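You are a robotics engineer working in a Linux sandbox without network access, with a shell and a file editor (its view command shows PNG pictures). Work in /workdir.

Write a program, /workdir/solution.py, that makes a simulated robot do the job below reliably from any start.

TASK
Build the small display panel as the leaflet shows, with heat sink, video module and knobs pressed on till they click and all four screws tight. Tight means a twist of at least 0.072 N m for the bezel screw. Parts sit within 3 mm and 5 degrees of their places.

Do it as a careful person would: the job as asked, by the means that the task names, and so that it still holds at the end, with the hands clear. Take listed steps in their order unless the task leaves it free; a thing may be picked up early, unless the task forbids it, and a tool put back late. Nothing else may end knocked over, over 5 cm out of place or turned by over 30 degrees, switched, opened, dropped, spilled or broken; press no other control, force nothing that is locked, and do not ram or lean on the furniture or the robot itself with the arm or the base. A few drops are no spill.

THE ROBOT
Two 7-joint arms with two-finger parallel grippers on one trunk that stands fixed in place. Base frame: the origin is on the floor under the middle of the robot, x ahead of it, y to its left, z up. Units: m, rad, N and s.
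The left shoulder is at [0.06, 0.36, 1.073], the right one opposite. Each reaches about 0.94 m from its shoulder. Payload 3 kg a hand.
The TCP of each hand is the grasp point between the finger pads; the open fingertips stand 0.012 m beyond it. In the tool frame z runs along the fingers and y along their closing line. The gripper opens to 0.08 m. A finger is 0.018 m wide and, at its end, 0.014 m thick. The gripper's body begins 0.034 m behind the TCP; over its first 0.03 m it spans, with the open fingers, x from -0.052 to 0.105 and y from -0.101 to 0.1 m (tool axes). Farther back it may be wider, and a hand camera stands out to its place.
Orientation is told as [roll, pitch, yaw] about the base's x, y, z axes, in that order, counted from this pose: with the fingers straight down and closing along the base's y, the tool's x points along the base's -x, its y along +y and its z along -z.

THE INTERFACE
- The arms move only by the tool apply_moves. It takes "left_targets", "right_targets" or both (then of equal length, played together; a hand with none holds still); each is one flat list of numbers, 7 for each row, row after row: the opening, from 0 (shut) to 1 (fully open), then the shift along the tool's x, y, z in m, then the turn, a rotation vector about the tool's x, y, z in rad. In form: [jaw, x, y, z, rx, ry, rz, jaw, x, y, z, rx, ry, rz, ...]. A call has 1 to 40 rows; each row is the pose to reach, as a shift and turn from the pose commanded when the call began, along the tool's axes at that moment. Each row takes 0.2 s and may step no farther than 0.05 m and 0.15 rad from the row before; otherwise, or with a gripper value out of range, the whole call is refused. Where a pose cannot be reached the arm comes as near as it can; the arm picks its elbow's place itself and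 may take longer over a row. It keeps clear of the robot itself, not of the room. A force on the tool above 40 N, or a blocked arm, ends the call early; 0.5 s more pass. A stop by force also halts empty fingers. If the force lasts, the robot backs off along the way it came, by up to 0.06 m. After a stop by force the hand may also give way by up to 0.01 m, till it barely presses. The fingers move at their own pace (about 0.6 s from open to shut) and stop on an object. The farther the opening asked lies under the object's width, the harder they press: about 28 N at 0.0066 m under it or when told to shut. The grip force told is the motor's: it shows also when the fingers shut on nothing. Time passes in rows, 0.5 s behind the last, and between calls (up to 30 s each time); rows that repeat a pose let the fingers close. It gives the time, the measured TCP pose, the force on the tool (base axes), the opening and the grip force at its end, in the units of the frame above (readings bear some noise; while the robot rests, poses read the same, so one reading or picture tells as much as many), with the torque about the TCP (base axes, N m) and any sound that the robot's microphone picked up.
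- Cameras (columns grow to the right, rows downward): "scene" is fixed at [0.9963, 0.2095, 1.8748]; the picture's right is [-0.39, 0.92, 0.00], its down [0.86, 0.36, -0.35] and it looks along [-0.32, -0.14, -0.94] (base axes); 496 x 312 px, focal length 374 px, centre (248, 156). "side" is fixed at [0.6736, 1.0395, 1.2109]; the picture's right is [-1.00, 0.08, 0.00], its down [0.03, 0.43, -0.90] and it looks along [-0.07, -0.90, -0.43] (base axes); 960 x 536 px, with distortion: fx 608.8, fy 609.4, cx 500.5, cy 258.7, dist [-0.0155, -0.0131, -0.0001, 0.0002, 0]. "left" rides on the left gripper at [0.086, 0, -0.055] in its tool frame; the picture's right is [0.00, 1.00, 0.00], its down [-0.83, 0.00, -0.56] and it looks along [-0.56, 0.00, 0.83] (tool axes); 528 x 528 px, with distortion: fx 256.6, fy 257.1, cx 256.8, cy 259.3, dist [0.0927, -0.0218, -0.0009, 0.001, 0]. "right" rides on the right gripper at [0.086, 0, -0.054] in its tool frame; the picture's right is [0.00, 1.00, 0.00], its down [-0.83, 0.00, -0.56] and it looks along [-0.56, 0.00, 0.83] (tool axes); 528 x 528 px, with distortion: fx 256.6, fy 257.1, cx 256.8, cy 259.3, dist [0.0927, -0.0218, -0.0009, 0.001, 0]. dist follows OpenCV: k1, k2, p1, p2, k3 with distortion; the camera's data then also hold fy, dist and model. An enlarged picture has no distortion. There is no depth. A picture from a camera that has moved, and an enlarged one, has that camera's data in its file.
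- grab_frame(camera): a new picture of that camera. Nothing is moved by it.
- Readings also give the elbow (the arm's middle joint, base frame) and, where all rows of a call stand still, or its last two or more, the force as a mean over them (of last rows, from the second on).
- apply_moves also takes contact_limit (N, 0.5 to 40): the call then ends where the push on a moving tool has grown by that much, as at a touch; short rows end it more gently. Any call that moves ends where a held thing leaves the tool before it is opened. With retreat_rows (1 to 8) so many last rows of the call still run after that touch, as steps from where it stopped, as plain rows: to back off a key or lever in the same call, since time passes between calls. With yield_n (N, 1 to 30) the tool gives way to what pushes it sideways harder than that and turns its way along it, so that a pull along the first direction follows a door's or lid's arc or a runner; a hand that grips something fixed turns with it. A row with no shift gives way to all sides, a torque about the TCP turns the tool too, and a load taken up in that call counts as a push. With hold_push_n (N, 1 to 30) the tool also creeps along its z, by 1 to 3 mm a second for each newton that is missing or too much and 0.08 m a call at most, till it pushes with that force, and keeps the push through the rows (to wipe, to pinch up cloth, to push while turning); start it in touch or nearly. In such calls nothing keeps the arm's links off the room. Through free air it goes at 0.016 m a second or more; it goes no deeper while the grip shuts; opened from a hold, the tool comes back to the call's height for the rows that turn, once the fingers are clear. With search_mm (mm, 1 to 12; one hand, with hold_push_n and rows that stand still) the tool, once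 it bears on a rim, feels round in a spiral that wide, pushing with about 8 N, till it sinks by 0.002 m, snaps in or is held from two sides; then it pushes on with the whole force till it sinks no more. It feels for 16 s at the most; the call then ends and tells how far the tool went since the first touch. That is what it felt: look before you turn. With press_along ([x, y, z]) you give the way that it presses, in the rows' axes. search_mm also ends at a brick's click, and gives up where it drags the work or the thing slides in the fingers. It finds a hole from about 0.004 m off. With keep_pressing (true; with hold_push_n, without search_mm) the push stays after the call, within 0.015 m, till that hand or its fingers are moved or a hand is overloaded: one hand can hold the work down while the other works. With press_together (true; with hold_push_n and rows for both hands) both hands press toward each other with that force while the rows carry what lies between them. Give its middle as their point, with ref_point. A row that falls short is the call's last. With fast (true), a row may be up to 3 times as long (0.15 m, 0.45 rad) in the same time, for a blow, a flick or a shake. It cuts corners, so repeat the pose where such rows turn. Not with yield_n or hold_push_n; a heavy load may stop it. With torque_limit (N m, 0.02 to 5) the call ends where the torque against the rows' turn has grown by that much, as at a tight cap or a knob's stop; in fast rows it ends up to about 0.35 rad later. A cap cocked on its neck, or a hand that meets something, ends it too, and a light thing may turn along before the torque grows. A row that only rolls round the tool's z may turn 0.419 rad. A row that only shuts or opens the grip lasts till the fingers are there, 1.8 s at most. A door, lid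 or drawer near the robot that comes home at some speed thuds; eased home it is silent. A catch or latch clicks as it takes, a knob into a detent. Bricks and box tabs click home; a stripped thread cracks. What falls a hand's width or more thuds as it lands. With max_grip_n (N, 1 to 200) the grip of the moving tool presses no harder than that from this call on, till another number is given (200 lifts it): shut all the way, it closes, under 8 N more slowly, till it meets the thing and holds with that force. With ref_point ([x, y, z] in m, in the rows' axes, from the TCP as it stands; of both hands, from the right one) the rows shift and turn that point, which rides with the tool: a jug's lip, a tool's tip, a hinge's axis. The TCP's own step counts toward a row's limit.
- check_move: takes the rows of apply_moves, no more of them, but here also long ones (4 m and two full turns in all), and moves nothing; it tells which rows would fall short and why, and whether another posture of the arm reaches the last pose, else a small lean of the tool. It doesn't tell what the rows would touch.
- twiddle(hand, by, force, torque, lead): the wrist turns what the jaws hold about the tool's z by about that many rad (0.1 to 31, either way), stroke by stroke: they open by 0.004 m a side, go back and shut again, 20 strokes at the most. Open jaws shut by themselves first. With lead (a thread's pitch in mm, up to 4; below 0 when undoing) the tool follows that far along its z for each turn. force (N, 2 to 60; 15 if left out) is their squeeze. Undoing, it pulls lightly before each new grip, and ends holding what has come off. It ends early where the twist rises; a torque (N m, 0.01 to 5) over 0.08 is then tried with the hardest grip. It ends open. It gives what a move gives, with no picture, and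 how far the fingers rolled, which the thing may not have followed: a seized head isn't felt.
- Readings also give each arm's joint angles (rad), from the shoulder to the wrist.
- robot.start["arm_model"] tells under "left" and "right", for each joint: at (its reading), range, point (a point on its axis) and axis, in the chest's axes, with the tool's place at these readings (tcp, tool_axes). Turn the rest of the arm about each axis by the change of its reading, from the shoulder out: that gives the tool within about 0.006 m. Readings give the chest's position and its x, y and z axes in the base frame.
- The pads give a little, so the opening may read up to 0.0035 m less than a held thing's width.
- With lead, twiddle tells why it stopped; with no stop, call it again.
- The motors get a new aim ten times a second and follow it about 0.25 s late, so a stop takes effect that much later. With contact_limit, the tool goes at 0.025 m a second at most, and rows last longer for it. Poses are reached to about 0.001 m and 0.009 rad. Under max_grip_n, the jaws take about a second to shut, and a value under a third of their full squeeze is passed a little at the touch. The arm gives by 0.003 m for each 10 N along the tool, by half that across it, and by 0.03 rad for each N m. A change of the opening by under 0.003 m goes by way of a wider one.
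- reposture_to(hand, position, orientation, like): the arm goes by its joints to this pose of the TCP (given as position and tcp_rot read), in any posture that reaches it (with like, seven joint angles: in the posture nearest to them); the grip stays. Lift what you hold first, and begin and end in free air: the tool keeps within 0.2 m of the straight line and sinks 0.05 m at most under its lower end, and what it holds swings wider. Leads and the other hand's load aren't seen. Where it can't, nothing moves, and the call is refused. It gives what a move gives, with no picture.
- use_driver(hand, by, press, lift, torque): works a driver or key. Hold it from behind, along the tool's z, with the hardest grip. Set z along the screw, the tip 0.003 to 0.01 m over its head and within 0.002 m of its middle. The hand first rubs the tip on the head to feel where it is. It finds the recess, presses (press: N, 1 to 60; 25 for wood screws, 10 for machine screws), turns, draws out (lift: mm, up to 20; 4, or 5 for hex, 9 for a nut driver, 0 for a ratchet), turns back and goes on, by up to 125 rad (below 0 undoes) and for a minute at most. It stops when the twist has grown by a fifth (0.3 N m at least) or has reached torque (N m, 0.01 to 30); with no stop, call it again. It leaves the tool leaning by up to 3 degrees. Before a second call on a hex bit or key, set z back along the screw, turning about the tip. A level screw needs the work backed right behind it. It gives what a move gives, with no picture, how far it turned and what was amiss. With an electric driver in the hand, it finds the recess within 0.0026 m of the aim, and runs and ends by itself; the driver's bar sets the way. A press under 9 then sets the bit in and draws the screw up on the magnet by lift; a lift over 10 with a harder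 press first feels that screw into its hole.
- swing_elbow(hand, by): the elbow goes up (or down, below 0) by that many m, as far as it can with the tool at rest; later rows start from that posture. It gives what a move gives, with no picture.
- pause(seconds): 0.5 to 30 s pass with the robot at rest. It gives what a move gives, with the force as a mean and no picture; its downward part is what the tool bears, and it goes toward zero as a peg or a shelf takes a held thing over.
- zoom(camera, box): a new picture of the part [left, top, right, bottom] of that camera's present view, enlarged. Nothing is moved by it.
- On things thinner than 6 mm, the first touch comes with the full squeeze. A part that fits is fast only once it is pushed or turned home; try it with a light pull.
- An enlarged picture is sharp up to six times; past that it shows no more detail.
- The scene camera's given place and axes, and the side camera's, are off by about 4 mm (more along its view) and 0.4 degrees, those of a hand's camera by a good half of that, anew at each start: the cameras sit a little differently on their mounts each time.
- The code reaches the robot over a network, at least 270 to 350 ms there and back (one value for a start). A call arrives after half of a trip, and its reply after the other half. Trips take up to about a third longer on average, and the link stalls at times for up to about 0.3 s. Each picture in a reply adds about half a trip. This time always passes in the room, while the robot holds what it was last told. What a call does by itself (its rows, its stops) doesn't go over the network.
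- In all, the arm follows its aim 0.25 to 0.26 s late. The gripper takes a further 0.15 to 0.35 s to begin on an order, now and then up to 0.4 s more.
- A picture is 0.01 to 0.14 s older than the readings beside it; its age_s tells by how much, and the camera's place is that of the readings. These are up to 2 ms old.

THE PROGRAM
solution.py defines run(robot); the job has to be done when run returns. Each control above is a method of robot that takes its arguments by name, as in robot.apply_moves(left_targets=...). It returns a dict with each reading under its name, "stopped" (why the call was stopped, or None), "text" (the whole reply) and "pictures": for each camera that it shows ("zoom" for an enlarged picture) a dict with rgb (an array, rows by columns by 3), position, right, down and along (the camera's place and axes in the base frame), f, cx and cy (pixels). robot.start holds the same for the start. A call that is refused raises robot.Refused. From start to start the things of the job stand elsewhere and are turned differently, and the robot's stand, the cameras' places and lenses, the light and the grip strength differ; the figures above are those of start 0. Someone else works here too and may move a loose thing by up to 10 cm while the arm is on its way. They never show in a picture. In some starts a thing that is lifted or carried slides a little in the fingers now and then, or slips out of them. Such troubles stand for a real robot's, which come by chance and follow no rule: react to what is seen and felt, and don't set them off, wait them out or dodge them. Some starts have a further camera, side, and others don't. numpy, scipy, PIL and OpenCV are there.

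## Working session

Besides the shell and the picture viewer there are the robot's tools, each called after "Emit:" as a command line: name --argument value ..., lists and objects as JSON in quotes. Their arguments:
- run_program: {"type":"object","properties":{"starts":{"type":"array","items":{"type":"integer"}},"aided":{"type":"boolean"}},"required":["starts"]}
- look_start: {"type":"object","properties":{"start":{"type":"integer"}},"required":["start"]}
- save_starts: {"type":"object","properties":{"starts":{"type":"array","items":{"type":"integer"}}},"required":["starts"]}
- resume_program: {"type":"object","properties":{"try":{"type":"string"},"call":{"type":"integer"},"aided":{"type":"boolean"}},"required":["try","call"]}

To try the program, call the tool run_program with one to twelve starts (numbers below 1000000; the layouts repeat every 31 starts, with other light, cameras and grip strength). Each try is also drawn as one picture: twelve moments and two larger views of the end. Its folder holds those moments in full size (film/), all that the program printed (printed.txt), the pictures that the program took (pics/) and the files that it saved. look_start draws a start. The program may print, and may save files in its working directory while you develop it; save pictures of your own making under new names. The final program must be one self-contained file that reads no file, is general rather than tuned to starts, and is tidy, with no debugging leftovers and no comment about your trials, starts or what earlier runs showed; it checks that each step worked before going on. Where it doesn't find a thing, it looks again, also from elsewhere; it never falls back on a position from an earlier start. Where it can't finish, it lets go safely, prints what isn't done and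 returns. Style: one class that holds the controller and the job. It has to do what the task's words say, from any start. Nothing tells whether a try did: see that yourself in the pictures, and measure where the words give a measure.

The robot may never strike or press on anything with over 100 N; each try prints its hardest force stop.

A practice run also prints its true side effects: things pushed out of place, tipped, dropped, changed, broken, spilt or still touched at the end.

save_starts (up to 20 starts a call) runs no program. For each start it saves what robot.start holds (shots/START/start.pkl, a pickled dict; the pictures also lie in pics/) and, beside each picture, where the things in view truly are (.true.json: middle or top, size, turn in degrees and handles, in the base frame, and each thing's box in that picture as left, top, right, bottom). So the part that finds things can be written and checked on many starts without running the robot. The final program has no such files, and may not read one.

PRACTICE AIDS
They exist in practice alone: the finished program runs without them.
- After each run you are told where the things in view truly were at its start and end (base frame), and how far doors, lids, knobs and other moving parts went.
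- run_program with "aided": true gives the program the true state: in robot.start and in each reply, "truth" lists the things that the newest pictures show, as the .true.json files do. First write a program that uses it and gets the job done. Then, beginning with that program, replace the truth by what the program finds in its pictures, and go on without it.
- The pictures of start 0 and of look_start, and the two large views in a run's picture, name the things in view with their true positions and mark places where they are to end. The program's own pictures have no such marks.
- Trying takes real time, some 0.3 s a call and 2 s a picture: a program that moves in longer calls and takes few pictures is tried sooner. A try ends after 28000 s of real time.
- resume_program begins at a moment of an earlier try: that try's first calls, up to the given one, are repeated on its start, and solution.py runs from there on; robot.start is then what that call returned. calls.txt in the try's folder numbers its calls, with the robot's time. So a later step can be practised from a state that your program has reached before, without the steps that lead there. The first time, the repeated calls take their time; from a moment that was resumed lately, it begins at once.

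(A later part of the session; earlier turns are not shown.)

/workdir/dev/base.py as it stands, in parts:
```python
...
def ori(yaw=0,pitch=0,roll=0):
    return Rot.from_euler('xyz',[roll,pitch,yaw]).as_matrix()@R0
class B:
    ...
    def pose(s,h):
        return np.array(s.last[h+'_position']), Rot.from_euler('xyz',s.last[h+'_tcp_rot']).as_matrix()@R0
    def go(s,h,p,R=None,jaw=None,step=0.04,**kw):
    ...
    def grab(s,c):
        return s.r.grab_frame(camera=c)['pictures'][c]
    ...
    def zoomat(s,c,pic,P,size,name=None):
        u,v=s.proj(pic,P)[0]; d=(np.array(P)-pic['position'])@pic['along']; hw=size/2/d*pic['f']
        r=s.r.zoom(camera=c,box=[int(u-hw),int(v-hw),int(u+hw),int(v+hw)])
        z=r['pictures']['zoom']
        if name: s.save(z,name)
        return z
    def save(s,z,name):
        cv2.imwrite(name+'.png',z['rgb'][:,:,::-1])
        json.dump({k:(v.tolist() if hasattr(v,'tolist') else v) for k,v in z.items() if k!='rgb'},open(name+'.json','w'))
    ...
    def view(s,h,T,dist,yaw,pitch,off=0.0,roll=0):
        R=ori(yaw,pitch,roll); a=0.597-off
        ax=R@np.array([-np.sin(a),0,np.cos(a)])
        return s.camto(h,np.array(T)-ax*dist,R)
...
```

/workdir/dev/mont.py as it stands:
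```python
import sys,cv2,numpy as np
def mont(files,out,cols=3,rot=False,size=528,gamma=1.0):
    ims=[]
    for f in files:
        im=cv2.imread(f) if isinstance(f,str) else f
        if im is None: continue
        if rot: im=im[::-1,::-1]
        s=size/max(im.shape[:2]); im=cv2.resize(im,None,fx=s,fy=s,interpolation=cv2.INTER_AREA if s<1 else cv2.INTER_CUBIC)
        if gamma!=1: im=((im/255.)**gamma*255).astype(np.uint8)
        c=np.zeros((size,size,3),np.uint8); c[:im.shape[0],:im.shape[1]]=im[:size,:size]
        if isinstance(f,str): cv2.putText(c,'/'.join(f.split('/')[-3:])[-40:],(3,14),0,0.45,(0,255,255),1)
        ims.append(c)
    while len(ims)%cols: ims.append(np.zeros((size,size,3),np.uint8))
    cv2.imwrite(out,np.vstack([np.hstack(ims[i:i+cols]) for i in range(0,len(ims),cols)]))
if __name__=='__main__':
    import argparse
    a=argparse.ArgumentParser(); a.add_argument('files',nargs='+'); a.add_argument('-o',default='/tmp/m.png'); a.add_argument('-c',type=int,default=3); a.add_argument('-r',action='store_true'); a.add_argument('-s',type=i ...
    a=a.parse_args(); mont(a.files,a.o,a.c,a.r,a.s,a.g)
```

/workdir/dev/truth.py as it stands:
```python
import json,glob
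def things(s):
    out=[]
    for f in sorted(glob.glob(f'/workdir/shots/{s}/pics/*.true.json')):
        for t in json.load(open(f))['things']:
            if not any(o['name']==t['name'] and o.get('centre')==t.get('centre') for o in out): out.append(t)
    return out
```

```bash
cd /workdir
cat >> dev/base.py <<'EOF'
    def fine(s,h,p,R,n=3,show=False):
        for i in range(n):
            s.go(h,p,R); q,Q=s.pose(h)
            e=(q-p)*1e3; a=Rot.from_matrix(Q@R.T).as_rotvec()*1e3
            if show: print('  err',e.round(2),a.round(0))
            if np.abs(e).max()<0.2 and np.abs(a).max()<2.5:break
    def grip(s,h,w,**kw):
        s.jaw[h]=w/0.08
        s.last=s.r.apply_moves(**{h+'_targets':[s.jaw[h],0,0,0,0,0,0]},**kw); return s.last
    def say(s,h,tag='',r=None):
        r=r or s.last
        std=('stopped','text','time_s','chest position','chest axes','truth','pictures')
        print(tag,'t',r['time_s'],r['stopped'],r[h+'_position'],r[h+'_tcp_rot'],'F',r.get(h+'_mean force',r[h+'_ft_force']),'M',r[h+'_moment'],'w',r[h+'_gripper_width'],r[h+'_grip_force'],{k:v for k,v in r.items() if k not in std and not k.startswith(('left_','right_')) and 'joints allow' not in k})
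    def tr(s,h,*names):
        r=s.r.grab_frame(camera=h)
        for t in r['truth']:
            if any(n in t['name'] for n in names): print('   T',t['name'],t['centre'],t.get('yaw'),t.get('tilt'),t.get('foot_top_z'))
        return r['pictures'][h]
    def tip(s,h,name,w=60):
        s.save(s.r.zoom(camera=h,box=[257-w,355-w,257+w,355+w])['pictures']['zoom'],name)
EOF
cat dev/base.py > solution.py; cat >> solution.py <<'EOF'
def run(robot):
    b=B(robot); h='left'; sp=robot.start['pictures']['side']
    yb=np.radians(-83.92); Zc=np.array([0.82924,0.45873]); Y=np.array([-np.sin(yb),np.cos(yb)])
    g=Zc-Y*0.0415; R=ori(yb)
    b.go(h,[0.7,0.42,0.9],R,jaw=0.046/0.08)
    b.fine(h,np.r_[g,0.80],R,5,True)
    for i in range(6):
        b.last=robot.apply_moves(left_targets=[b.jaw[h],0.0003*(1 if i<3 else -1),0,0,0,0,0]); print(b.last['left_position'],b.last['time_s'])
    b.fine(h,np.r_[g,0.7653+0.012-0.006],R,4,True)
    b.grip(h,0); b.say(h,'grip')
    b.go(h,np.r_[g,0.85],R,step=0.02); b.say(h,'lift')
    pic=b.tr(h,'bezel'); b.save(pic,'inhand')
    yh=np.radians(-89.82); Hc=np.array([0.74466,0.09006]); Y=np.array([-np.sin(yh),np.cos(yh)]);X=np.array([np.cos(yh),np.sin(yh)])
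    g=Hc-Y*0.0415; R=ori(yh)
    b.go(h,np.r_[g,0.85],R)
    b.fine(h,np.r_[g,0.83],R,4,True)
    b.save(b.tr(h,'bezel'),'over'); b.zoomat('side',sp,[0.745,0.09,0.8],0.16,'s0')
    b.go(h,np.r_[g,0.803],R,step=0.004,contact_limit=6); b.say(h,'down')
    b.grip(h,0.042); b.go(h,np.r_[g,0.86],R,step=0.02)
    b.save(b.tr(h,'bezel'),'placed');b.zoomat('side',sp,[0.745,0.09,0.8],0.16,'s1')
    T=[0.557,0.061,0.755]
    b.go(h,[0.6,0.1,0.9],ori(-0.5))
    b.view(h,T,0.16,-0.5,0.0,0.3); pic=b.grab(h); b.zoomat(h,pic,T,0.04,'sc0')
    b.go(h,[0.557,0.061,0.785],ori(-0.5),jaw=0.3); b.tip(h,'sc1'); b.say(h)
EOF
```

```text
(no output)
```

Emit:
run_program --starts '[0]' --aided true

```text
start 0: the program ran to its end; ended at 49 s after 37 calls; force stops 0; side effects: none; picture: runs/006_start0/film.png
truly, at the start (base frame, m): main board middle [0.611, 0.381, 0.758], turned -98.0 degrees; round speaker middle [0.551, -0.069, 0.747], turned -165.0 degrees; display module middle [0.69, 0.371, 0.758], turned -98.0 degrees; panel bezel middle [0.83, 0.459, 0.762], turned -84.0 degrees; heat sink middle [0.561, -0.269, 0.752], turned -49.0 degrees; video module middle [0.631, -0.03, 0.747], turned -123.0 degrees; bezel screw middle [0.701, -0.425, 0.748], turned -65.0 degrees; bezel screw middle [0.557, 0.061, 0.748], turned 27.0 degrees; bezel screw middle [0.73, -0.394, 0.748], turned -153.0 degrees; bezel screw middle [0.554, -0.379, 0.748], turned 143.0 degrees; control knob middle [0.693, -0.285, 0.76], turned 97.0 degrees; control knob middle [0.628, -0.463, 0.749], turned -59.0 degrees; display rest middle [0.65, 0.376, 0.746], turned -98.0 degrees; small parts board middle [0.657, -0.224, 0.745], turned -83.0 degrees; panel housing middle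 [0.745, 0.09, 0.784], turned -90.0 degrees; electric cross screwdriver middle [0.864, -0.252, 0.899], turned -71.0 degrees
truly, at the end (base frame, m): main board middle [0.611, 0.381, 0.758], turned -98.0 degrees; round speaker middle [0.551, -0.069, 0.747], turned -165.0 degrees; display module middle [0.69, 0.371, 0.758], turned -98.0 degrees; panel bezel middle [0.744, 0.091, 0.797], turned -90.0 degrees; heat sink middle [0.561, -0.269, 0.752], turned -49.0 degrees; video module middle [0.631, -0.03, 0.747], turned -123.0 degrees; bezel screw middle [0.701, -0.425, 0.748], turned -65.0 degrees; bezel screw middle [0.557, 0.061, 0.748], turned 27.0 degrees; bezel screw middle [0.73, -0.394, 0.748], turned -153.0 degrees; bezel screw middle [0.554, -0.379, 0.748], turned 143.0 degrees; control knob middle [0.693, -0.285, 0.76], turned 97.0 degrees; control knob middle [0.628, -0.463, 0.749], turned -59.0 degrees; panel housing middle [0.745, 0.09, 0.784], turned -90.0 degrees; small parts board middle [0.657, -0.224, 0.745], turned -83.0 degrees; display rest middle [0.65, 0.376, 0.746], turned -98.0 degrees; cross screwdriver middle [0.782, -0.24, 0.755], turned -90.0 degrees
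]
  err [-0.47 -0.43  0.8 ] [ 2. -2.  1.]
[0.7876, 0.4539, 0.801] 10.6
[0.7876, 0.4539, 0.8009] 11.7
[0.7875, 0.4539, 0.8009] 12.8
[0.7875, 0.4539, 0.8009] 13.9
[0.7876, 0.4539, 0.8009] 14.9
[0.7876, 0.4539, 0.8009] 16.0
  err [-1.17  0.47  0.5 ] [2. 0. 1.]
  err [ 0.93 -0.53  0.8 ] [ 2. -2.  1.]
  err [-0.17 -0.63 -0.5 ] [ 2. -2.  1.]
  err [-0.47 -0.23 -0.2 ] [-5.  1. -1.]
grip t 22.9 None [0.7875, 0.4541, 0.7712] [-0.003, -0.005, -1.466] F [0.07, -0.17, 0.38] M [-0.05, 0.05, -0.02] w 0.0336 28.3 {}
lift t 24.6 None [0.7891, 0.4553, 0.8488] [-0.005, -0.005, -1.466] F [0.0, 0.6, -1.2] M [-0.03, 0.1, 0.01] w 0.0336 28.1 {}
   T panel bezel [0.83, 0.46, 0.841] -84.0 0 [0.837, 0.844]
   T bezel screw [0.701, -0.425, 0.748] -65.0 0 [0.74, 0.756]
   T bezel screw [0.557, 0.061, 0.748] 27.0 0 [0.74, 0.756]
   T bezel screw [0.73, -0.394, 0.748] -153.0 0 [0.74, 0.756]
   T bezel screw [0.554, -0.379, 0.748] 143.0 0 [0.74, 0.756]
   T bezel rest [0.83, 0.459, 0.749] -84.0 0 [0.74, 0.759]
  err [ 0.14 -0.03  0.5 ] [-2. -2. -1.]
  err [ 0.24  0.27 -0.1 ] [-4. -2. -1.]
  err [-0.76 -0.43  0.6 ] [ 5.  3. -1.]
  err [ 0.14  0.17 -1.  ] [ 5.  3. -1.]
   T panel bezel [0.744, 0.091, 0.82] -90.0 1 [0.816, 0.825]
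   T bezel screw [0.701, -0.425, 0.748] -65.0 0 [0.74, 0.756]
   T bezel screw [0.557, 0.061, 0.748] 27.0 0 [0.74, 0.756]
   T bezel screw [0.73, -0.394, 0.748] -153.0 0 [0.74, 0.756]
   T bezel screw [0.554, -0.379, 0.748] 143.0 0 [0.74, 0.756]
stopped stopped in row 7 (left hand): the force on the tool changed by as much as was asked; the commanded pose now lies on the row's line, as far along as the tool got
down t 36.1 stopped in row 7 (left hand): the force on the tool changed by as much as was asked; the commanded pose now lies on the row's line, as far along as the tool got [0.7032, 0.0896, 0.806] [0.002, -0.005, -1.566] F [-0.8, 0.3, -0.1] M [-0.15, 0.06, -0.05] w 0.0336 28.2 {'stopped in row 7 (left hand)': "the force on the tool changed by as much as was asked; the commanded pose now lies on the row's line, as far along as the tool got"}
   T panel bezel [0.744, 0.091, 0.797] -90.0 0 [0.794, 0.801]
   T bezel screw [0.701, -0.425, 0.748] -65.0 0 [0.74, 0.756]
   T bezel screw [0.557, 0.061, 0.748] 27.0 0 [0.74, 0.756]
   T bezel screw [0.73, -0.394, 0.748] -153.0 0 [0.74, 0.756]
   T bezel screw [0.554, -0.379, 0.748] 143.0 0 [0.74, 0.756]
 t 47.8 None [0.5595, 0.06, 0.7872] [-0.002, 0.0, -0.501] F [-0.9, 0.0, 0.2] M [-0.01, -0.01, 0.0] w 0.0237 0.1 {}
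```

```bash
cd /workdir; cd runs/006_start0; head -32 printed.txt; tail -1 calls.txt; python3 ../../dev/mont.py inhand.png over.png s0.png s1.png sc0.png sc1.png -g 0.8 -c 3 -s 500 -o /tmp/m1.png
```

```text
  err [ 1.03  0.87 -0.7 ] [2. 2. 1.]
  err [ 0.93 -0.43  0.4 ] [-6. -6.  1.]
  err [-0.87  0.57 -1.2 ] [ 2. -2.  1.]
  err [ 0.43 -0.03 -0.4 ] [-1.  7.  1.]
  err [-0.47 -0.43  0.8 ] [ 2. -2.  1.]
[0.7876, 0.4539, 0.801] 10.6
[0.7876, 0.4539, 0.8009] 11.7
[0.7875, 0.4539, 0.8009] 12.8
[0.7875, 0.4539, 0.8009] 13.9
[0.7876, 0.4539, 0.8009] 14.9
[0.7876, 0.4539, 0.8009] 16.0
  err [-1.17  0.47  0.5 ] [2. 0. 1.]
  err [ 0.93 -0.53  0.8 ] [ 2. -2.  1.]
  err [-0.17 -0.63 -0.5 ] [ 2. -2.  1.]
  err [-0.47 -0.23 -0.2 ] [-5.  1. -1.]
grip t 22.9 None [0.7875, 0.4541, 0.7712] [-0.003, -0.005, -1.466] F [0.07, -0.17, 0.38] M [-0.05, 0.05, -0.02] w 0.0336 28.3 {}
lift t 24.6 None [0.7891, 0.4553, 0.8488] [-0.005, -0.005, -1.466] F [0.0, 0.6, -1.2] M [-0.03, 0.1, 0.01] w 0.0336 28.1 {}
   T panel bezel [0.83, 0.46, 0.841] -84.0 0 [0.837, 0.844]
   T bezel screw [0.701, -0.425, 0.748] -65.0 0 [0.74, 0.756]
   T bezel screw [0.557, 0.061, 0.748] 27.0 0 [0.74, 0.756]
   T bezel screw [0.73, -0.394, 0.748] -153.0 0 [0.74, 0.756]
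   T bezel screw [0.554, -0.379, 0.748] 143.0 0 [0.74, 0.756]
   T bezel rest [0.83, 0.459, 0.749] -84.0 0 [0.74, 0.759]
  err [ 0.14 -0.03  0.5 ] [-2. -2. -1.]
  err [ 0.24  0.27 -0.1 ] [-4. -2. -1.]
  err [-0.76 -0.43  0.6 ] [ 5.  3. -1.]
  err [ 0.14  0.17 -1.  ] [ 5.  3. -1.]
   T panel bezel [0.744, 0.091, 0.82] -90.0 1 [0.816, 0.825]
   T bezel screw [0.701, -0.425, 0.748] -65.0 0 [0.74, 0.756]
   T bezel screw [0.557, 0.061, 0.748] 27.0 0 [0.74, 0.756]
   T bezel screw [0.73, -0.394, 0.748] -153.0 0 [0.74, 0.756]
   T bezel screw [0.554, -0.379, 0.748] 143.0 0 [0.74, 0.756]
37 48.3 s zoom
```

View /tmp/m1.png

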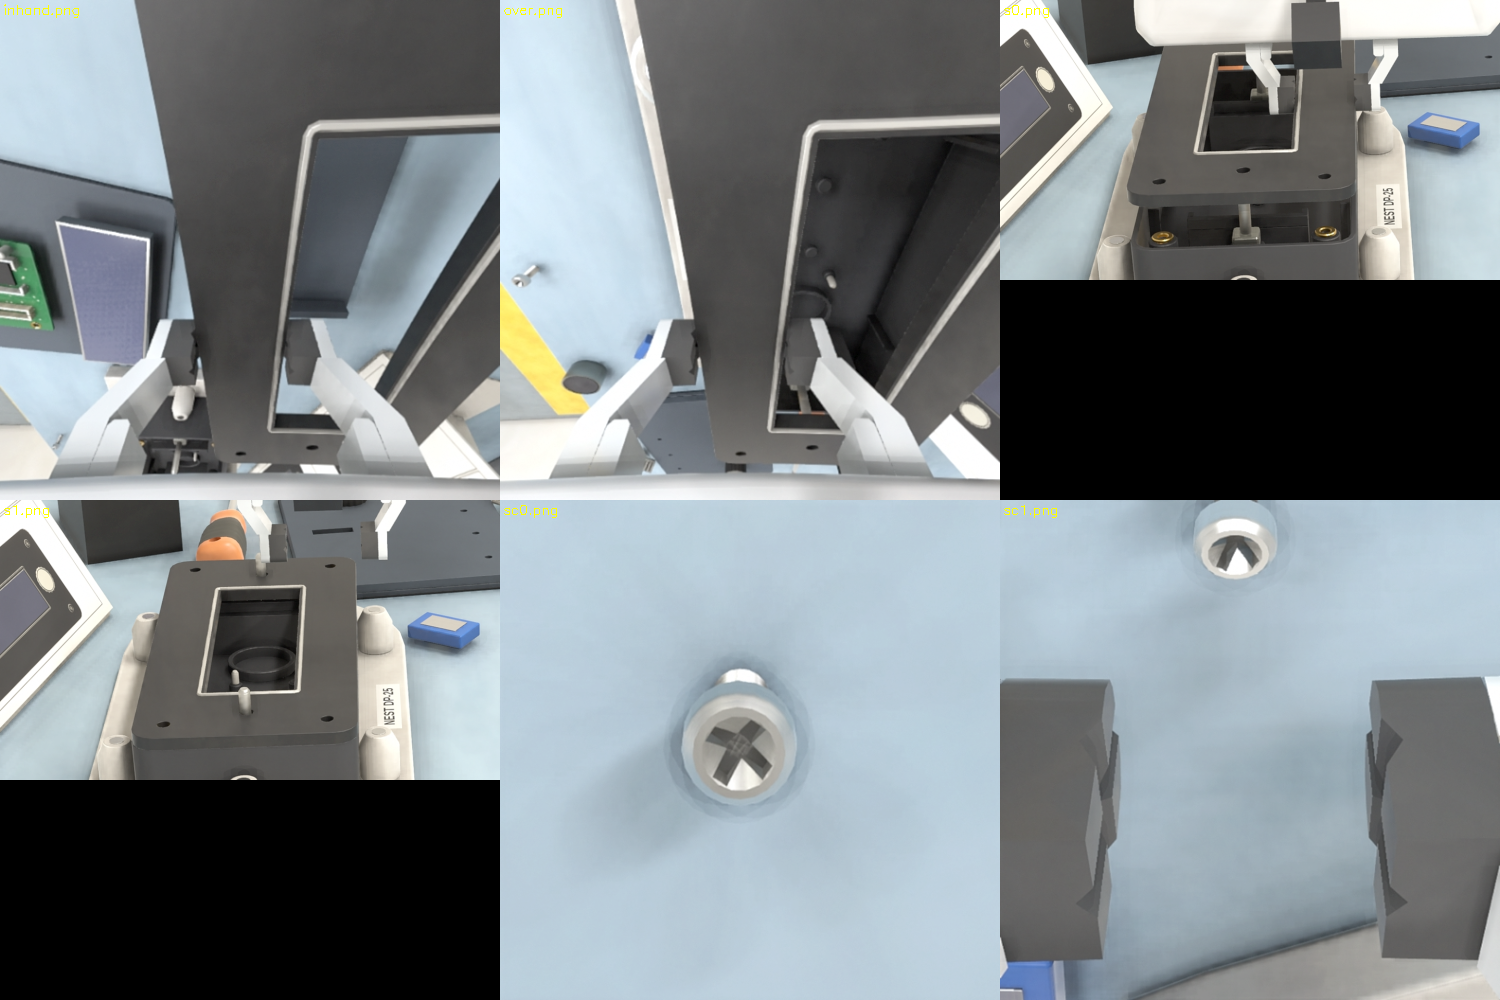

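```bash
cd /workdir; cat >> dev/base.py <<'EOF'
    def path(s,h,poses,**kw):
        p0,Ra=s.pose(h); rows=[]
        for p,R in poses:
            rows+=[s.jaw[h],*(Ra.T@(np.array(p)-p0)),*Rot.from_matrix(Ra.T@R).as_rotvec()]
        s.last=s.r.apply_moves(**{h+'_targets':[float(x) for x in rows]},**kw); return s.last
    def err(s,h,p,R,tag=''):
        q,Q=s.pose(h); e=(q-p)*1e3; a=Rot.from_matrix(Q@R.T).as_rotvec()*1e3
        print('  err',tag,e.round(2),a.round(0)); return e,a
    def settle(s,h,p,R,n=3,mode=1):
        p=np.array(p)
        for i in range(n):
            Rq=Rot.from_rotvec([0.025,0.0,0.015]).as_matrix()@R if mode else R
            s.path(h,[(p+[0,0.004,0.010],Rq),(p+[0,0.004,0.010],Rq),(p+[0,0,0.01],R),(p+[0,0,0.005],R),(p,R)])
            e,a=s.err(h,p,R)
            if np.abs(e).max()<0.15 and np.abs(a).max()<2.5:break
EOF
cat dev/base.py > solution.py; cat >> solution.py <<'EOF'
def run(robot):
    b=B(robot); h='left'
    for p,R in (([0.65,0.2,0.86],ori(-0.3)),([0.82,0.18,0.86],ori(-1.57)),([0.8,-0.03,0.86],ori(-0.5,-0.3))):
      for mode in (0,1):
        b.go(h,[0.6,0.1,0.9],R)
        p=np.array(p); b.go(h,p,R); b.err(h,p,R,'mode%d'%mode)
        b.settle(h,p,R,3,mode)
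        q,Q=b.pose(h)
        b.path(h,[(q-[0,0,0.006],Q)]); b.err(h,q-[0,0,0.006],Q,'desc')
        q,Q=b.pose(h)
        b.path(h,[(q-[0,0,0.015],Q)]); b.err(h,q-[0,0,0.015],Q,'desc')
    R=ori(-0.5); S=np.array([0.557,0.061,0.7557])
    b.go(h,[0.6,0.1,0.9],R); b.go(h,S+[0,0,0.03],R); b.settle(h,S+[0,0,0.0075],R)
    b.tip(h,'a0',44)
    b.grip(h,0); b.say(h,'grip'); b.tip(h,'a1',44)
    b.go(h,S+[0,0,0.11],R)
    yh=np.radians(-89.82); Hc=np.array([0.74466,0.09006]); Y=np.array([-np.sin(yh),np.cos(yh)]);X=np.array([np.cos(yh),np.sin(yh)])
    g=Hc-X*0.109-Y*0.042
    b.go(h,np.r_[g,0.86],R);b.go(h,np.r_[g,0.83],R); b.settle(h,np.r_[g,0.826],R); b.tip(h,'a2',44)
    q,Q=b.pose(h); b.path(h,[(q-[0,0,0.002*i],Q) for i in range(1,8)],contact_limit=3); b.say(h,'in'); b.tip(h,'a3',44); b.tr(h,'bezel screw')
    for k in range(3):
        b.last=robot.twiddle(hand=h,by=25,force=15,torque=0.1,lead=0.8); b.say(h,'tw'); b.tip(h,'b%d'%k,44); b.tr(h,'bezel screw')
        print(b.last['text'].split('\n')[0],b.last['text'].split('\n')[-1])
EOF
```

```text
(no output)
```

Emit:
resume_program --try "006_start0" --call 37 --aided true

```text
start 0: the program ran to its end; ended at 355 s after 69 calls; force stops 0; side effects: none; picture: runs/007_start0/film.png
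truly, at the start (base frame, m): main board middle [0.611, 0.381, 0.758], turned -98.0 degrees; round speaker middle [0.551, -0.069, 0.747], turned -165.0 degrees; display module middle [0.69, 0.371, 0.758], turned -98.0 degrees; panel bezel middle [0.83, 0.459, 0.762], turned -84.0 degrees; heat sink middle [0.561, -0.269, 0.752], turned -49.0 degrees; video module middle [0.631, -0.03, 0.747], turned -123.0 degrees; bezel screw middle [0.701, -0.425, 0.748], turned -65.0 degrees; bezel screw middle [0.557, 0.061, 0.748], turned 27.0 degrees; bezel screw middle [0.73, -0.394, 0.748], turned -153.0 degrees; bezel screw middle [0.554, -0.379, 0.748], turned 143.0 degrees; control knob middle [0.693, -0.285, 0.76], turned 97.0 degrees; control knob middle [0.628, -0.463, 0.749], turned -59.0 degrees; display rest middle [0.65, 0.376, 0.746], turned -98.0 degrees; small parts board middle [0.657, -0.224, 0.745], turned -83.0 degrees; panel housing middle [0.745, 0.09, 0.784], turned -90.0 degrees; electric cross screwdriver middle [0.864, -0.252, 0.899], turned -71.0 degrees
truly, at the end (base frame, m): main board middle [0.611, 0.381, 0.758], turned -98.0 degrees; round speaker middle [0.551, -0.069, 0.747], turned -165.0 degrees; display module middle [0.69, 0.371, 0.758], turned -98.0 degrees; panel bezel middle [0.744, 0.09, 0.797], turned -90.0 degrees; heat sink middle [0.561, -0.269, 0.752], turned -49.0 degrees; video module middle [0.631, -0.03, 0.747], turned -123.0 degrees; bezel screw middle [0.701, -0.425, 0.748], turned -65.0 degrees; bezel screw middle [0.702, 0.199, 0.797], turned 12.0 degrees; bezel screw middle [0.73, -0.394, 0.748], turned -153.0 degrees; bezel screw middle [0.554, -0.379, 0.748], turned 143.0 degrees; control knob middle [0.693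, -0.285, 0.76], turned 97.0 degrees; control knob middle [0.628, -0.463, 0.749], turned -59.0 degrees; panel housing middle [0.744, 0.09, 0.784], turned -90.0 degrees; display rest middle [0.65, 0.376, 0.746], turned -98.0 degrees; bezel rest middle [0.83, 0.459, 0.749], turned -84.0 degrees; leaflet middle [0.995, 0.086, 0.873], turned -104.0 degrees
truly, parts that move: way bar (green end pushed in: it drives in; red: o slides from -5 (shut) to 5 (open) mm: 5 at the start, 5 to 5 on the way, 5 at the end
rr  [-1.  -0.5 -1.1] [ 2. -3. -5.]
  err  [ 0.3  0.6 -0.2] [-2.  4.  5.]
  err desc [ 0.1 -0.3  0.2] [0. 0. 0.]
  err desc [ 0.1 -0.1  1.7] [0. 0. 0.]
  err  [ 0.  -0.1 -1.7] [4. 6. 2.]
  err  [-0.4  0.5  0.9] [ 1. -5. -1.]
  err  [-0.7  0.  -0.4] [-3.  4.  1.]
grip t 134.8 None [0.5565, 0.0611, 0.763] [-0.004, 0.002, -0.499] F [-0.04, -0.24, -0.08] M [0.01, 0.02, 0.01] w 0.0081 28.7 {}
  err  [ 0.78 -0.63 -0.3 ] [-3.  4.  1.]
  err  [-0.22 -0.13 -0.5 ] [-1. -2. -6.]
  err  [-0.12 -0.03 -0.5 ] [4. 1. 3.]
in t 150.4 stopped in row 7 (left hand): the force on the tool changed by as much as was asked; the commanded pose now lies on the row's line, as far along as the tool got [0.7022, 0.199, 0.8159] [0.003, 0.003, -0.497] F [0.5, 0.5, 0.0] M [0.0, -0.02, 0.01] w 0.0078 27.8 {'stopped in row 7 (left hand)': "the force on the tool changed by as much as was asked; the commanded pose now lies on the row's line, as far along as the tool got"}
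   T bezel screw [0.701, -0.425, 0.748] -65.0 0 [0.74, 0.756]
   T bezel screw [0.702, 0.199, 0.801] 26.0 0 [0.793, 0.809]
   T bezel screw [0.73, -0.394, 0.748] -153.0 0 [0.74, 0.756]
   T bezel screw [0.554, -0.379, 0.748] 143.0 0 [0.74, 0.756]
tw t 213.5 None [0.7022, 0.1986, 0.8141] [-0.007, -0.007, 2.264] F [0.15, 0.07, -0.03] M [0.03, -0.01, -0.01] w 0.015 0.0 {'fingers rolled': 19.199, 'strokes': 7}
   T bezel screw [0.701, -0.425, 0.748] -65.0 0 [0.74, 0.756]
   T bezel screw [0.702, 0.199, 0.799] 9.0 0 [0.791, 0.807]
   T bezel screw [0.73, -0.394, 0.748] -153.0 0 [0.74, 0.756]
   T bezel screw [0.554, -0.379, 0.748] 143.0 0 [0.74, 0.756]
time_s: 213.5 strokes: 7
tw t 282.4 None [0.7021, 0.1985, 0.8143] [0.001, 0.019, -1.937] F [0.06, -0.18, -0.06] M [-0.01, -0.01, -0.03] w 0.0155 0.1 {'fingers rolled': 13.596, 'strokes': 7}
   T bezel screw [0.701, -0.425, 0.748] -65.0 0 [0.74, 0.756]
   T bezel screw [0.702, 0.199, 0.797] 16.0 0 [0.789, 0.805]
   T bezel screw [0.73, -0.394, 0.748] -153.0 0 [0.74, 0.756]
   T bezel screw [0.554, -0.379, 0.748] 143.0 0 [0.74, 0.756]
time_s: 282.4 strokes: 7
tw t 353.4 None [0.7021, 0.1987, 0.814] [-0.012, -0.011, 2.243] F [0.24, 0.12, 0.07] M [0.01, 0.02, -0.01] w 0.0147 0.0 {'fingers rolled': 17.802, 'strokes': 7}
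   T bezel screw [0.701, -0.425, 0.748] -65.0 0 [0.74, 0.756]
   T bezel screw [0.702, 0.199, 0.797] 12.0 0 [0.789, 0.805]
   T bezel screw [0.73, -0.394, 0.748] -153.0 0 [0.74, 0.756]
   T bezel screw [0.554, -0.379, 0.748] 143.0 0 [0.74, 0.756]
time_s: 353.4 strokes: 7
```

```bash
cd /workdir; cd runs/007*; cut -c1-420 printed.txt | grep -v '0.74, 0.756' | head -70; tail -1 calls.txt; python3 ../../dev/mont.py a?.png b?.png -r -g 0.8 -c 4 -s 400 -o /tmp/m1.png
```

```text
  err mode0 [-2.2  0.6  0.3] [-3. -1.  2.]
  err  [-1.1  1.5  1.2] [ 1. -2.  3.]
  err  [ 1.  -0.6 -0.2] [ 5.  2. -2.]
  err  [-0.1 -0.1 -0.6] [-4.  1. -2.]
  err desc [ 0.4  0.4 -0.5] [0. 0. 0.]
  err desc [-0.1 -0.4  0.7] [0. 0. 0.]
  err mode1 [2.7 0.4 0.7] [-6.  2. -2.]
  err  [-0.7 -1.9  0.1] [3. 1. 2.]
  err  [-0.7 -0.4  0.4] [-1. -2.  5.]
  err  [0.  0.1 0.5] [ 5.  0. -3.]
  err desc [ 0.1 -0.1  0.3] [-1. -2.  0.]
  err desc [-0.1  0.5 -0.7] [-5. -0. -1.]
  err mode0 [-0.6 -0.7  0.5] [-2.  4.  1.]
  err  [ 0.7  1.7 -0.3] [0. 0. 3.]
  err  [ 0.3 -0.9 -0.2] [0. 0. 3.]
  err  [-1.1 -0.1  0.8] [ 0.  0. -6.]
  err desc [ 0.6  0.  -0.2] [0. 0. 0.]
  err desc [ 0.1 -0.1  0.2] [0. 0. 0.]
  err mode1 [ 0.1 -0.3  2.2] [ 0.  0. -1.]
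  err  [ 0.3 -0.5  0.1] [ 5.  3. -1.]
  err  [-0.5 -0.1 -0.4] [-3. -2.  1.]
  err  [ 0.5  0.2 -0.2] [1. 2. 1.]
  err desc [-0.1 -0.1 -0.1] [ 0. -2. -0.]
  err desc [0.1 0.1 0.4] [-0.  2.  0.]
  err mode0 [-1.5 -2.5 -0.6] [ 8.  4. -6.]
  err  [-0.3  0.9  1.1] [-3. -3. -6.]
  err  [ 0.3  0.  -0.6] [2. 7. 2.]
  err  [ 0.3 -1.2  0.1] [-4. -6.  3.]
  err desc [1.  0.7 0.3] [0. 0. 0.]
  err desc [-0.8  0.5  0.7] [0. 0. 0.]
  err mode1 [ 0.4 -2.1 -1. ] [-0.  4.  0.]
  err  [-0.2  1.7  1.6] [-1.  2.  0.]
  err  [-1.  -0.5 -1.1] [ 2. -3. -5.]
  err  [ 0.3  0.6 -0.2] [-2.  4.  5.]
  err desc [ 0.1 -0.3  0.2] [0. 0. 0.]
  err desc [ 0.1 -0.1  1.7] [0. 0. 0.]
  err  [ 0.  -0.1 -1.7] [4. 6. 2.]
  err  [-0.4  0.5  0.9] [ 1. -5. -1.]
  err  [-0.7  0.  -0.4] [-3.  4.  1.]
grip t 134.8 None [0.5565, 0.0611, 0.763] [-0.004, 0.002, -0.499] F [-0.04, -0.24, -0.08] M [0.01, 0.02, 0.01] w 0.0081 28.7 {}
  err  [ 0.78 -0.63 -0.3 ] [-3.  4.  1.]
  err  [-0.22 -0.13 -0.5 ] [-1. -2. -6.]
  err  [-0.12 -0.03 -0.5 ] [4. 1. 3.]
in t 150.4 stopped in row 7 (left hand): the force on the tool changed by as much as was asked; the commanded pose now lies on the row's line, as far along as the tool got [0.7022, 0.199, 0.8159] [0.003, 0.003, -0.497] F [0.5, 0.5, 0.0] M [0.0, -0.02, 0.01] w 0.0078 27.8 {'stopped in row 7 (left hand)': "the force on the tool changed by as much as was asked; the commanded pose now lies on the row's line, as far along
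   T bezel screw [0.702, 0.199, 0.801] 26.0 0 [0.793, 0.809]
tw t 213.5 None [0.7022, 0.1986, 0.8141] [-0.007, -0.007, 2.264] F [0.15, 0.07, -0.03] M [0.03, -0.01, -0.01] w 0.015 0.0 {'fingers rolled': 19.199, 'strokes': 7}
   T bezel screw [0.702, 0.199, 0.799] 9.0 0 [0.791, 0.807]
time_s: 213.5 strokes: 7
tw t 282.4 None [0.7021, 0.1985, 0.8143] [0.001, 0.019, -1.937] F [0.06, -0.18, -0.06] M [-0.01, -0.01, -0.03] w 0.0155 0.1 {'fingers rolled': 13.596, 'strokes': 7}
   T bezel screw [0.702, 0.199, 0.797] 16.0 0 [0.789, 0.805]
time_s: 282.4 strokes: 7
tw t 353.4 None [0.7021, 0.1987, 0.814] [-0.012, -0.011, 2.243] F [0.24, 0.12, 0.07] M [0.01, 0.02, -0.01] w 0.0147 0.0 {'fingers rolled': 17.802, 'strokes': 7}
   T bezel screw [0.702, 0.199, 0.797] 12.0 0 [0.789, 0.805]
time_s: 353.4 strokes: 7
106 354.3 s grab_frame
```

View /tmp/m1.png

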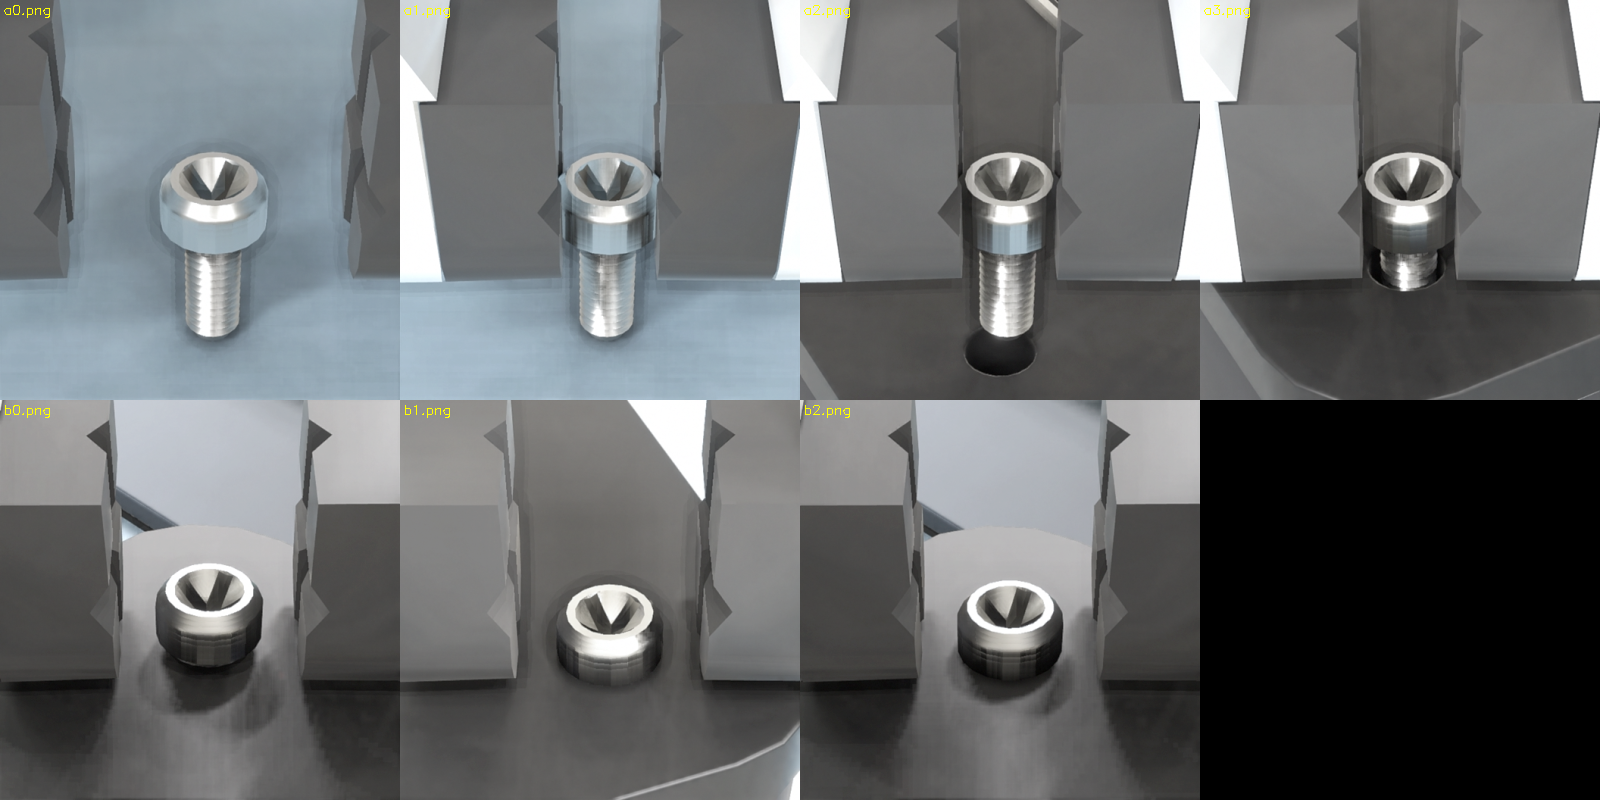

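```bash
cd /workdir; cat dev/base.py > solution.py; cat >> solution.py <<'EOF'
def run(robot):
    b=B(robot); h='left'
    p,R=b.pose(h); st=dict(p=p,R=R)
    def mv(d,w=(0,0,0),n=1,**kw):
        d=np.array(d)/1e3;w=np.array(w)/1e3
        b.last=robot.apply_moves(left_targets=[float(x) for i in range(1,n+1) for x in (1,*(d*i/n),*(w*i/n))],**kw)
        st['p']=st['p']+st['R']@d; st['R']=st['R']@Rot.from_rotvec(w).as_matrix()
        q,Q=b.pose(h); e=st['R'].T@(q-st['p'])*1e3; a=Rot.from_matrix(st['R'].T@Q).as_rotvec()*1e3
        return '(%.1f %.1f %.1f|%.0f %.0f %.0f)'%(*e,*a)
    print('x.3',*[mv([.3,0,0]) for i in range(10)])
    print('x-.7',*[mv([-.7,0,0]) for i in range(8)])
    print('x+-2',*[mv([2*(-1)**i,0,0]) for i in range(6)])
    print('y1.2',*[mv([0,1.2,0]) for i in range(6)])
    print('z1',*[mv([0,0,1]) for i in range(6)])
    print('z+-10',*[mv([0,0,10*(-1)**i]) for i in range(6)])
    print('still',*[mv([0,0,0]) for i in range(2)])
    print('x+-40',*[mv([40*(-1)**i,0,0]) for i in range(4)])
    print('still',*[mv([0,0,0]) for i in range(2)])
    print('ry3',*[mv([0,0,0],[0,3,0]) for i in range(8)])
    print('ry-3',*[mv([0,0,0],[0,-3,0]) for i in range(8)])
    print('rz20',*[mv([0,0,0],[0,0,20*(-1)**i]) for i in range(4)])
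    print('cl x.3',*[mv([.3,0,0],contact_limit=10) for i in range(6)])
    print('cl z3',*[mv([0,0,3],contact_limit=10) for i in range(4)])
    print('yl x.3',*[mv([.3,0,0],yield_n=10) for i in range(6)])
EOF
```

```text
(no output)
```

Emit:
run_program --starts '[0]' --aided true

```text
start 0: the program ran to its end; ended at 98 s after 86 calls; force stops 0; side effects: none; picture: runs/008_start0/film.png
truly, at the start (base frame, m): main board middle [0.611, 0.381, 0.758], turned -98.0 degrees; round speaker middle [0.551, -0.069, 0.747], turned -165.0 degrees; display module middle [0.69, 0.371, 0.758], turned -98.0 degrees; panel bezel middle [0.83, 0.459, 0.762], turned -84.0 degrees; heat sink middle [0.561, -0.269, 0.752], turned -49.0 degrees; video module middle [0.631, -0.03, 0.747], turned -123.0 degrees; bezel screw middle [0.701, -0.425, 0.748], turned -65.0 degrees; bezel screw middle [0.557, 0.061, 0.748], turned 27.0 degrees; bezel screw middle [0.73, -0.394, 0.748], turned -153.0 degrees; bezel screw middle [0.554, -0.379, 0.748], turned 143.0 degrees; control knob middle [0.693, -0.285, 0.76], turned 97.0 degrees; control knob middle [0.628, -0.463, 0.749], turned -59.0 degrees; display rest middle [0.65, 0.376, 0.746], turned -98.0 degrees; small parts board middle [0.657, -0.224, 0.745], turned -83.0 degrees; panel housing middle [0.745, 0.09, 0.784], turned -90.0 degrees; electric cross screwdriver middle [0.864, -0.252, 0.899], turned -71.0 degrees
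truly, at the end (base frame, m): main board middle [0.611, 0.381, 0.758], turned -98.0 degrees; round speaker middle [0.551, -0.069, 0.747], turned -165.0 degrees; display module middle [0.69, 0.371, 0.758], turned -98.0 degrees; panel bezel middle [0.83, 0.459, 0.762], turned -84.0 degrees; heat sink middle [0.561, -0.269, 0.752], turned -49.0 degrees; video module middle [0.631, -0.03, 0.747], turned -123.0 degrees; bezel screw middle [0.701, -0.425, 0.748], turned -65.0 degrees; bezel screw middle [0.557, 0.061, 0.748], turned 27.0 degrees; bezel screw middle [0.73, -0.394, 0.748], turned -153.0 degrees; bezel screw middle [0.554, -0.379, 0.748], turned 143.0 degrees; control knob middle [0.693, -0.285, 0.76], turned 97.0 degrees; control knob middle [0.628, -0.463, 0.749], turned -59.0 degrees; display rest middle [0.65, 0.376, 0.746], turned -98.0 degrees; small parts board middle [0.657, -0.224, 0.745], turned -83.0 degrees; panel housing middle [0.745, 0.09, 0.784], turned -90.0 degrees; electric cross screwdriver middle [0.864, -0.252, 0.899], turned -71.0 degrees
x.3 (-0.4 -0.2 0.0|0 0 0) (-0.7 -0.2 0.0|0 0 0) (0.0 -0.5 -0.1|0 0 0) (-0.3 -0.5 -0.1|0 0 0) (-0.2 0.5 -0.1|0 0 -2) (0.5 0.1 -0.1|0 0 0) (0.2 0.2 -0.1|0 0 0) (-0.1 0.2 -0.1|0 0 0) (0.4 -0.3 -0.1|0 0 0) (0.1 -0.3 -0.1|0 0 0)
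x-.7 (-0.2 0.3 0.1|0 0 0) (-0.8 -0.3 0.1|0 0 0) (-0.1 -0.3 0.0|0 0 0) (-0.1 -0.3 0.0|0 0 0) (0.6 -0.2 0.0|0 0 0) (0.2 -0.4 -0.2|0 0 0) (0.0 0.1 -0.1|0 0 -2) (0.4 -1.0 -0.3|0 0 0)
x+-2 (-0.2 -0.1 -0.1|0 0 -2) (0.1 0.3 -0.5|0 0 -2) (-0.3 -0.3 0.1|0 0 0) (0.0 0.6 0.0|0 0 -2) (-0.1 -0.3 0.1|0 0 0) (0.1 0.3 -0.3|0 0 -2)
y1.2 (0.7 0.0 -0.1|0 0 -2) (1.2 -0.3 -0.1|0 0 0) (0.5 -0.1 -0.1|0 0 -2) (0.0 0.3 0.7|0 0 0) (0.3 -0.3 -0.3|0 0 0) (-0.1 -0.1 -0.2|0 0 0)
z1 (-0.2 -0.2 -0.1|0 0 0) (-0.2 -0.1 -0.2|0 0 0) (-0.3 -0.1 0.4|0 0 0) (-0.2 -0.1 0.2|0 0 0) (-0.3 0.1 0.5|0 0 0) (-0.4 -0.2 0.8|0 0 0)
z+-10 (0.1 -0.1 0.2|0 0 0) (-0.3 0.0 0.3|0 0 0) (-0.6 0.0 0.0|0 2 0) (0.3 -0.4 -0.7|0 0 0) (0.5 -0.4 -0.1|0 2 0) (-0.2 -0.3 -1.1|0 0 0)
still (-0.1 -0.4 -1.1|0 0 0) (-0.1 -0.4 -1.1|0 0 0)
x+-40 (-1.0 0.4 -0.5|0 -2 0) (-1.4 2.8 -1.2|0 0 0) (-0.3 1.6 0.2|-0 -2 -2) (1.7 0.8 -3.0|0 2 -2)
still (0.9 0.0 -1.4|0 0 0) (0.9 0.0 -1.4|0 0 0)
ry3 (0.9 0.0 -1.4|0 -3 0) (0.9 -0.1 -0.4|0 -6 0) (0.8 0.0 -0.3|4 0 -0) (0.8 0.0 -0.4|4 -3 0) (0.7 -0.1 0.2|0 1 -2) (0.4 0.1 -0.2|0 -2 -2) (0.4 0.1 -0.2|0 -5 -2) (0.2 0.2 -0.1|3 -0 -2)
ry-3 (0.3 0.2 -0.2|3 1 -2) (0.1 0.2 -0.1|0 -4 -2) (0.2 0.4 0.0|0 1 -2) (0.2 0.4 0.0|0 4 -2) (0.3 0.3 -0.3|-3 -2 -2) (0.3 0.4 0.0|-3 1 -2) (0.3 0.4 0.0|-3 4 -2) (-0.1 0.3 0.1|0 -2 0)
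rz20 (-0.2 -0.7 -0.1|0 0 -3) (0.8 -1.1 0.2|-0 -2 -1) (-0.3 -0.7 0.0|0 0 -2) (-0.3 -0.7 -0.1|-0 -1 -2)
cl x.3 (-0.6 -0.7 0.0|-0 1 -0) (-0.9 -0.7 0.0|-0 1 -0) (0.3 -0.1 -0.1|0 -1 -0) (0.0 -0.2 0.0|-0 1 -0) (-0.3 -0.2 -0.1|-0 1 -0) (0.1 -0.6 0.0|0 -1 -0)
cl z3 (0.1 -0.4 -0.1|-0 1 -0) (0.2 -0.4 0.1|-0 1 -0) (0.2 -0.4 -0.9|-0 1 -0) (0.0 -0.4 -0.2|-0 1 -0)
yl x.3 (-0.2 -0.3 -0.4|0 -1 -0) (0.6 -0.6 -0.4|0 -1 -0) (0.3 -0.6 -0.2|-0 1 -0) (0.0 -0.6 -0.3|-0 1 -0) (0.7 -0.1 -0.8|0 -1 -0) (0.1 -0.3 -0.4|-0 1 -0)
```

```bash
cd /workdir; head -3 runs/008*/printed.txt
```

```text
x.3 (-0.4 -0.2 0.0|0 0 0) (-0.7 -0.2 0.0|0 0 0) (0.0 -0.5 -0.1|0 0 0) (-0.3 -0.5 -0.1|0 0 0) (-0.2 0.5 -0.1|0 0 -2) (0.5 0.1 -0.1|0 0 0) (0.2 0.2 -0.1|0 0 0) (-0.1 0.2 -0.1|0 0 0) (0.4 -0.3 -0.1|0 0 0) (0.1 -0.3 -0.1|0 0 0)
x-.7 (-0.2 0.3 0.1|0 0 0) (-0.8 -0.3 0.1|0 0 0) (-0.1 -0.3 0.0|0 0 0) (-0.1 -0.3 0.0|0 0 0) (0.6 -0.2 0.0|0 0 0) (0.2 -0.4 -0.2|0 0 0) (0.0 0.1 -0.1|0 0 -2) (0.4 -1.0 -0.3|0 0 0)
x+-2 (-0.2 -0.1 -0.1|0 0 -2) (0.1 0.3 -0.5|0 0 -2) (-0.3 -0.3 0.1|0 0 0) (0.0 0.6 0.0|0 0 -2) (-0.1 -0.3 0.1|0 0 0) (0.1 0.3 -0.3|0 0 -2)
```

```bash
cd /workdir
cat dev/base.py > solution.py; cat >> solution.py <<'EOF'
def run(robot):
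    b=B(robot); h='left'
    def mom(n=6):
        m=[]
        for i in range(n):
            r=robot.apply_moves(left_targets=[b.jaw[h],0,0,0,0,0,0]); m.append(r['left_moment'][2])
        b.last=r; return round(float(np.mean(m)),3)
    b.last=robot.apply_moves(left_targets=[b.jaw[h],0,0,0.002,0,0,0,b.jaw[h],0,0,0.004,0,0,0,b.jaw[h],0,0,0.006,0,0,0],contact_limit=2); b.say(h,'touch')
    b.last=robot.apply_moves(left_targets=[b.jaw[h],0,0,-0.001,0,0,0]); b.say(h,'up')
    b.grip(h,0); b.say(h,'grip'); print(mom())
    for i in range(10):
        b.last=robot.apply_moves(left_targets=[0,0,0,0,0,0,0.03 if i<4 else 0.12]); b.say(h,'turn'); print(mom())
        if i in(3,6,9):
            for t in robot.grab_frame(camera=h)['truth']:
                if t['name']=='bezel screw' and t['centre'][2]>0.78: print(t)
    b.tip(h,'a0',44)
    b.last=robot.twiddle(hand=h,by=3,force=60,torque=1.0,lead=0.8); b.say(h,'tw')
    for t in robot.grab_frame(camera=h)['truth']:
        if t['name']=='bezel screw' and t['centre'][2]>0.78: print(t)
    b.jaw[h]=0.2
    p,R=b.pose(h); b.go(h,p+[0,0,0.08]); b.go(h,[0.58,0.17,0.9],ori(-1.5)); 
    for th in(0,-0.25,-0.45,0.3,0.6):
        R=ori(-1.57,th); b.go(h,[0.56,0.17,0.775],R); b.go(h,[0.56,0.17,0.760],R)
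        q,Q=b.pose(h); b.path(h,[(q-[0,0,0.001*i],Q) for i in range(1,14)],contact_limit=2); print(th,b.last['left_position'],b.last['left_ft_force'])
        b.go(h,[0.56,0.17,0.775],R)
EOF
```

```text
(no output)
```

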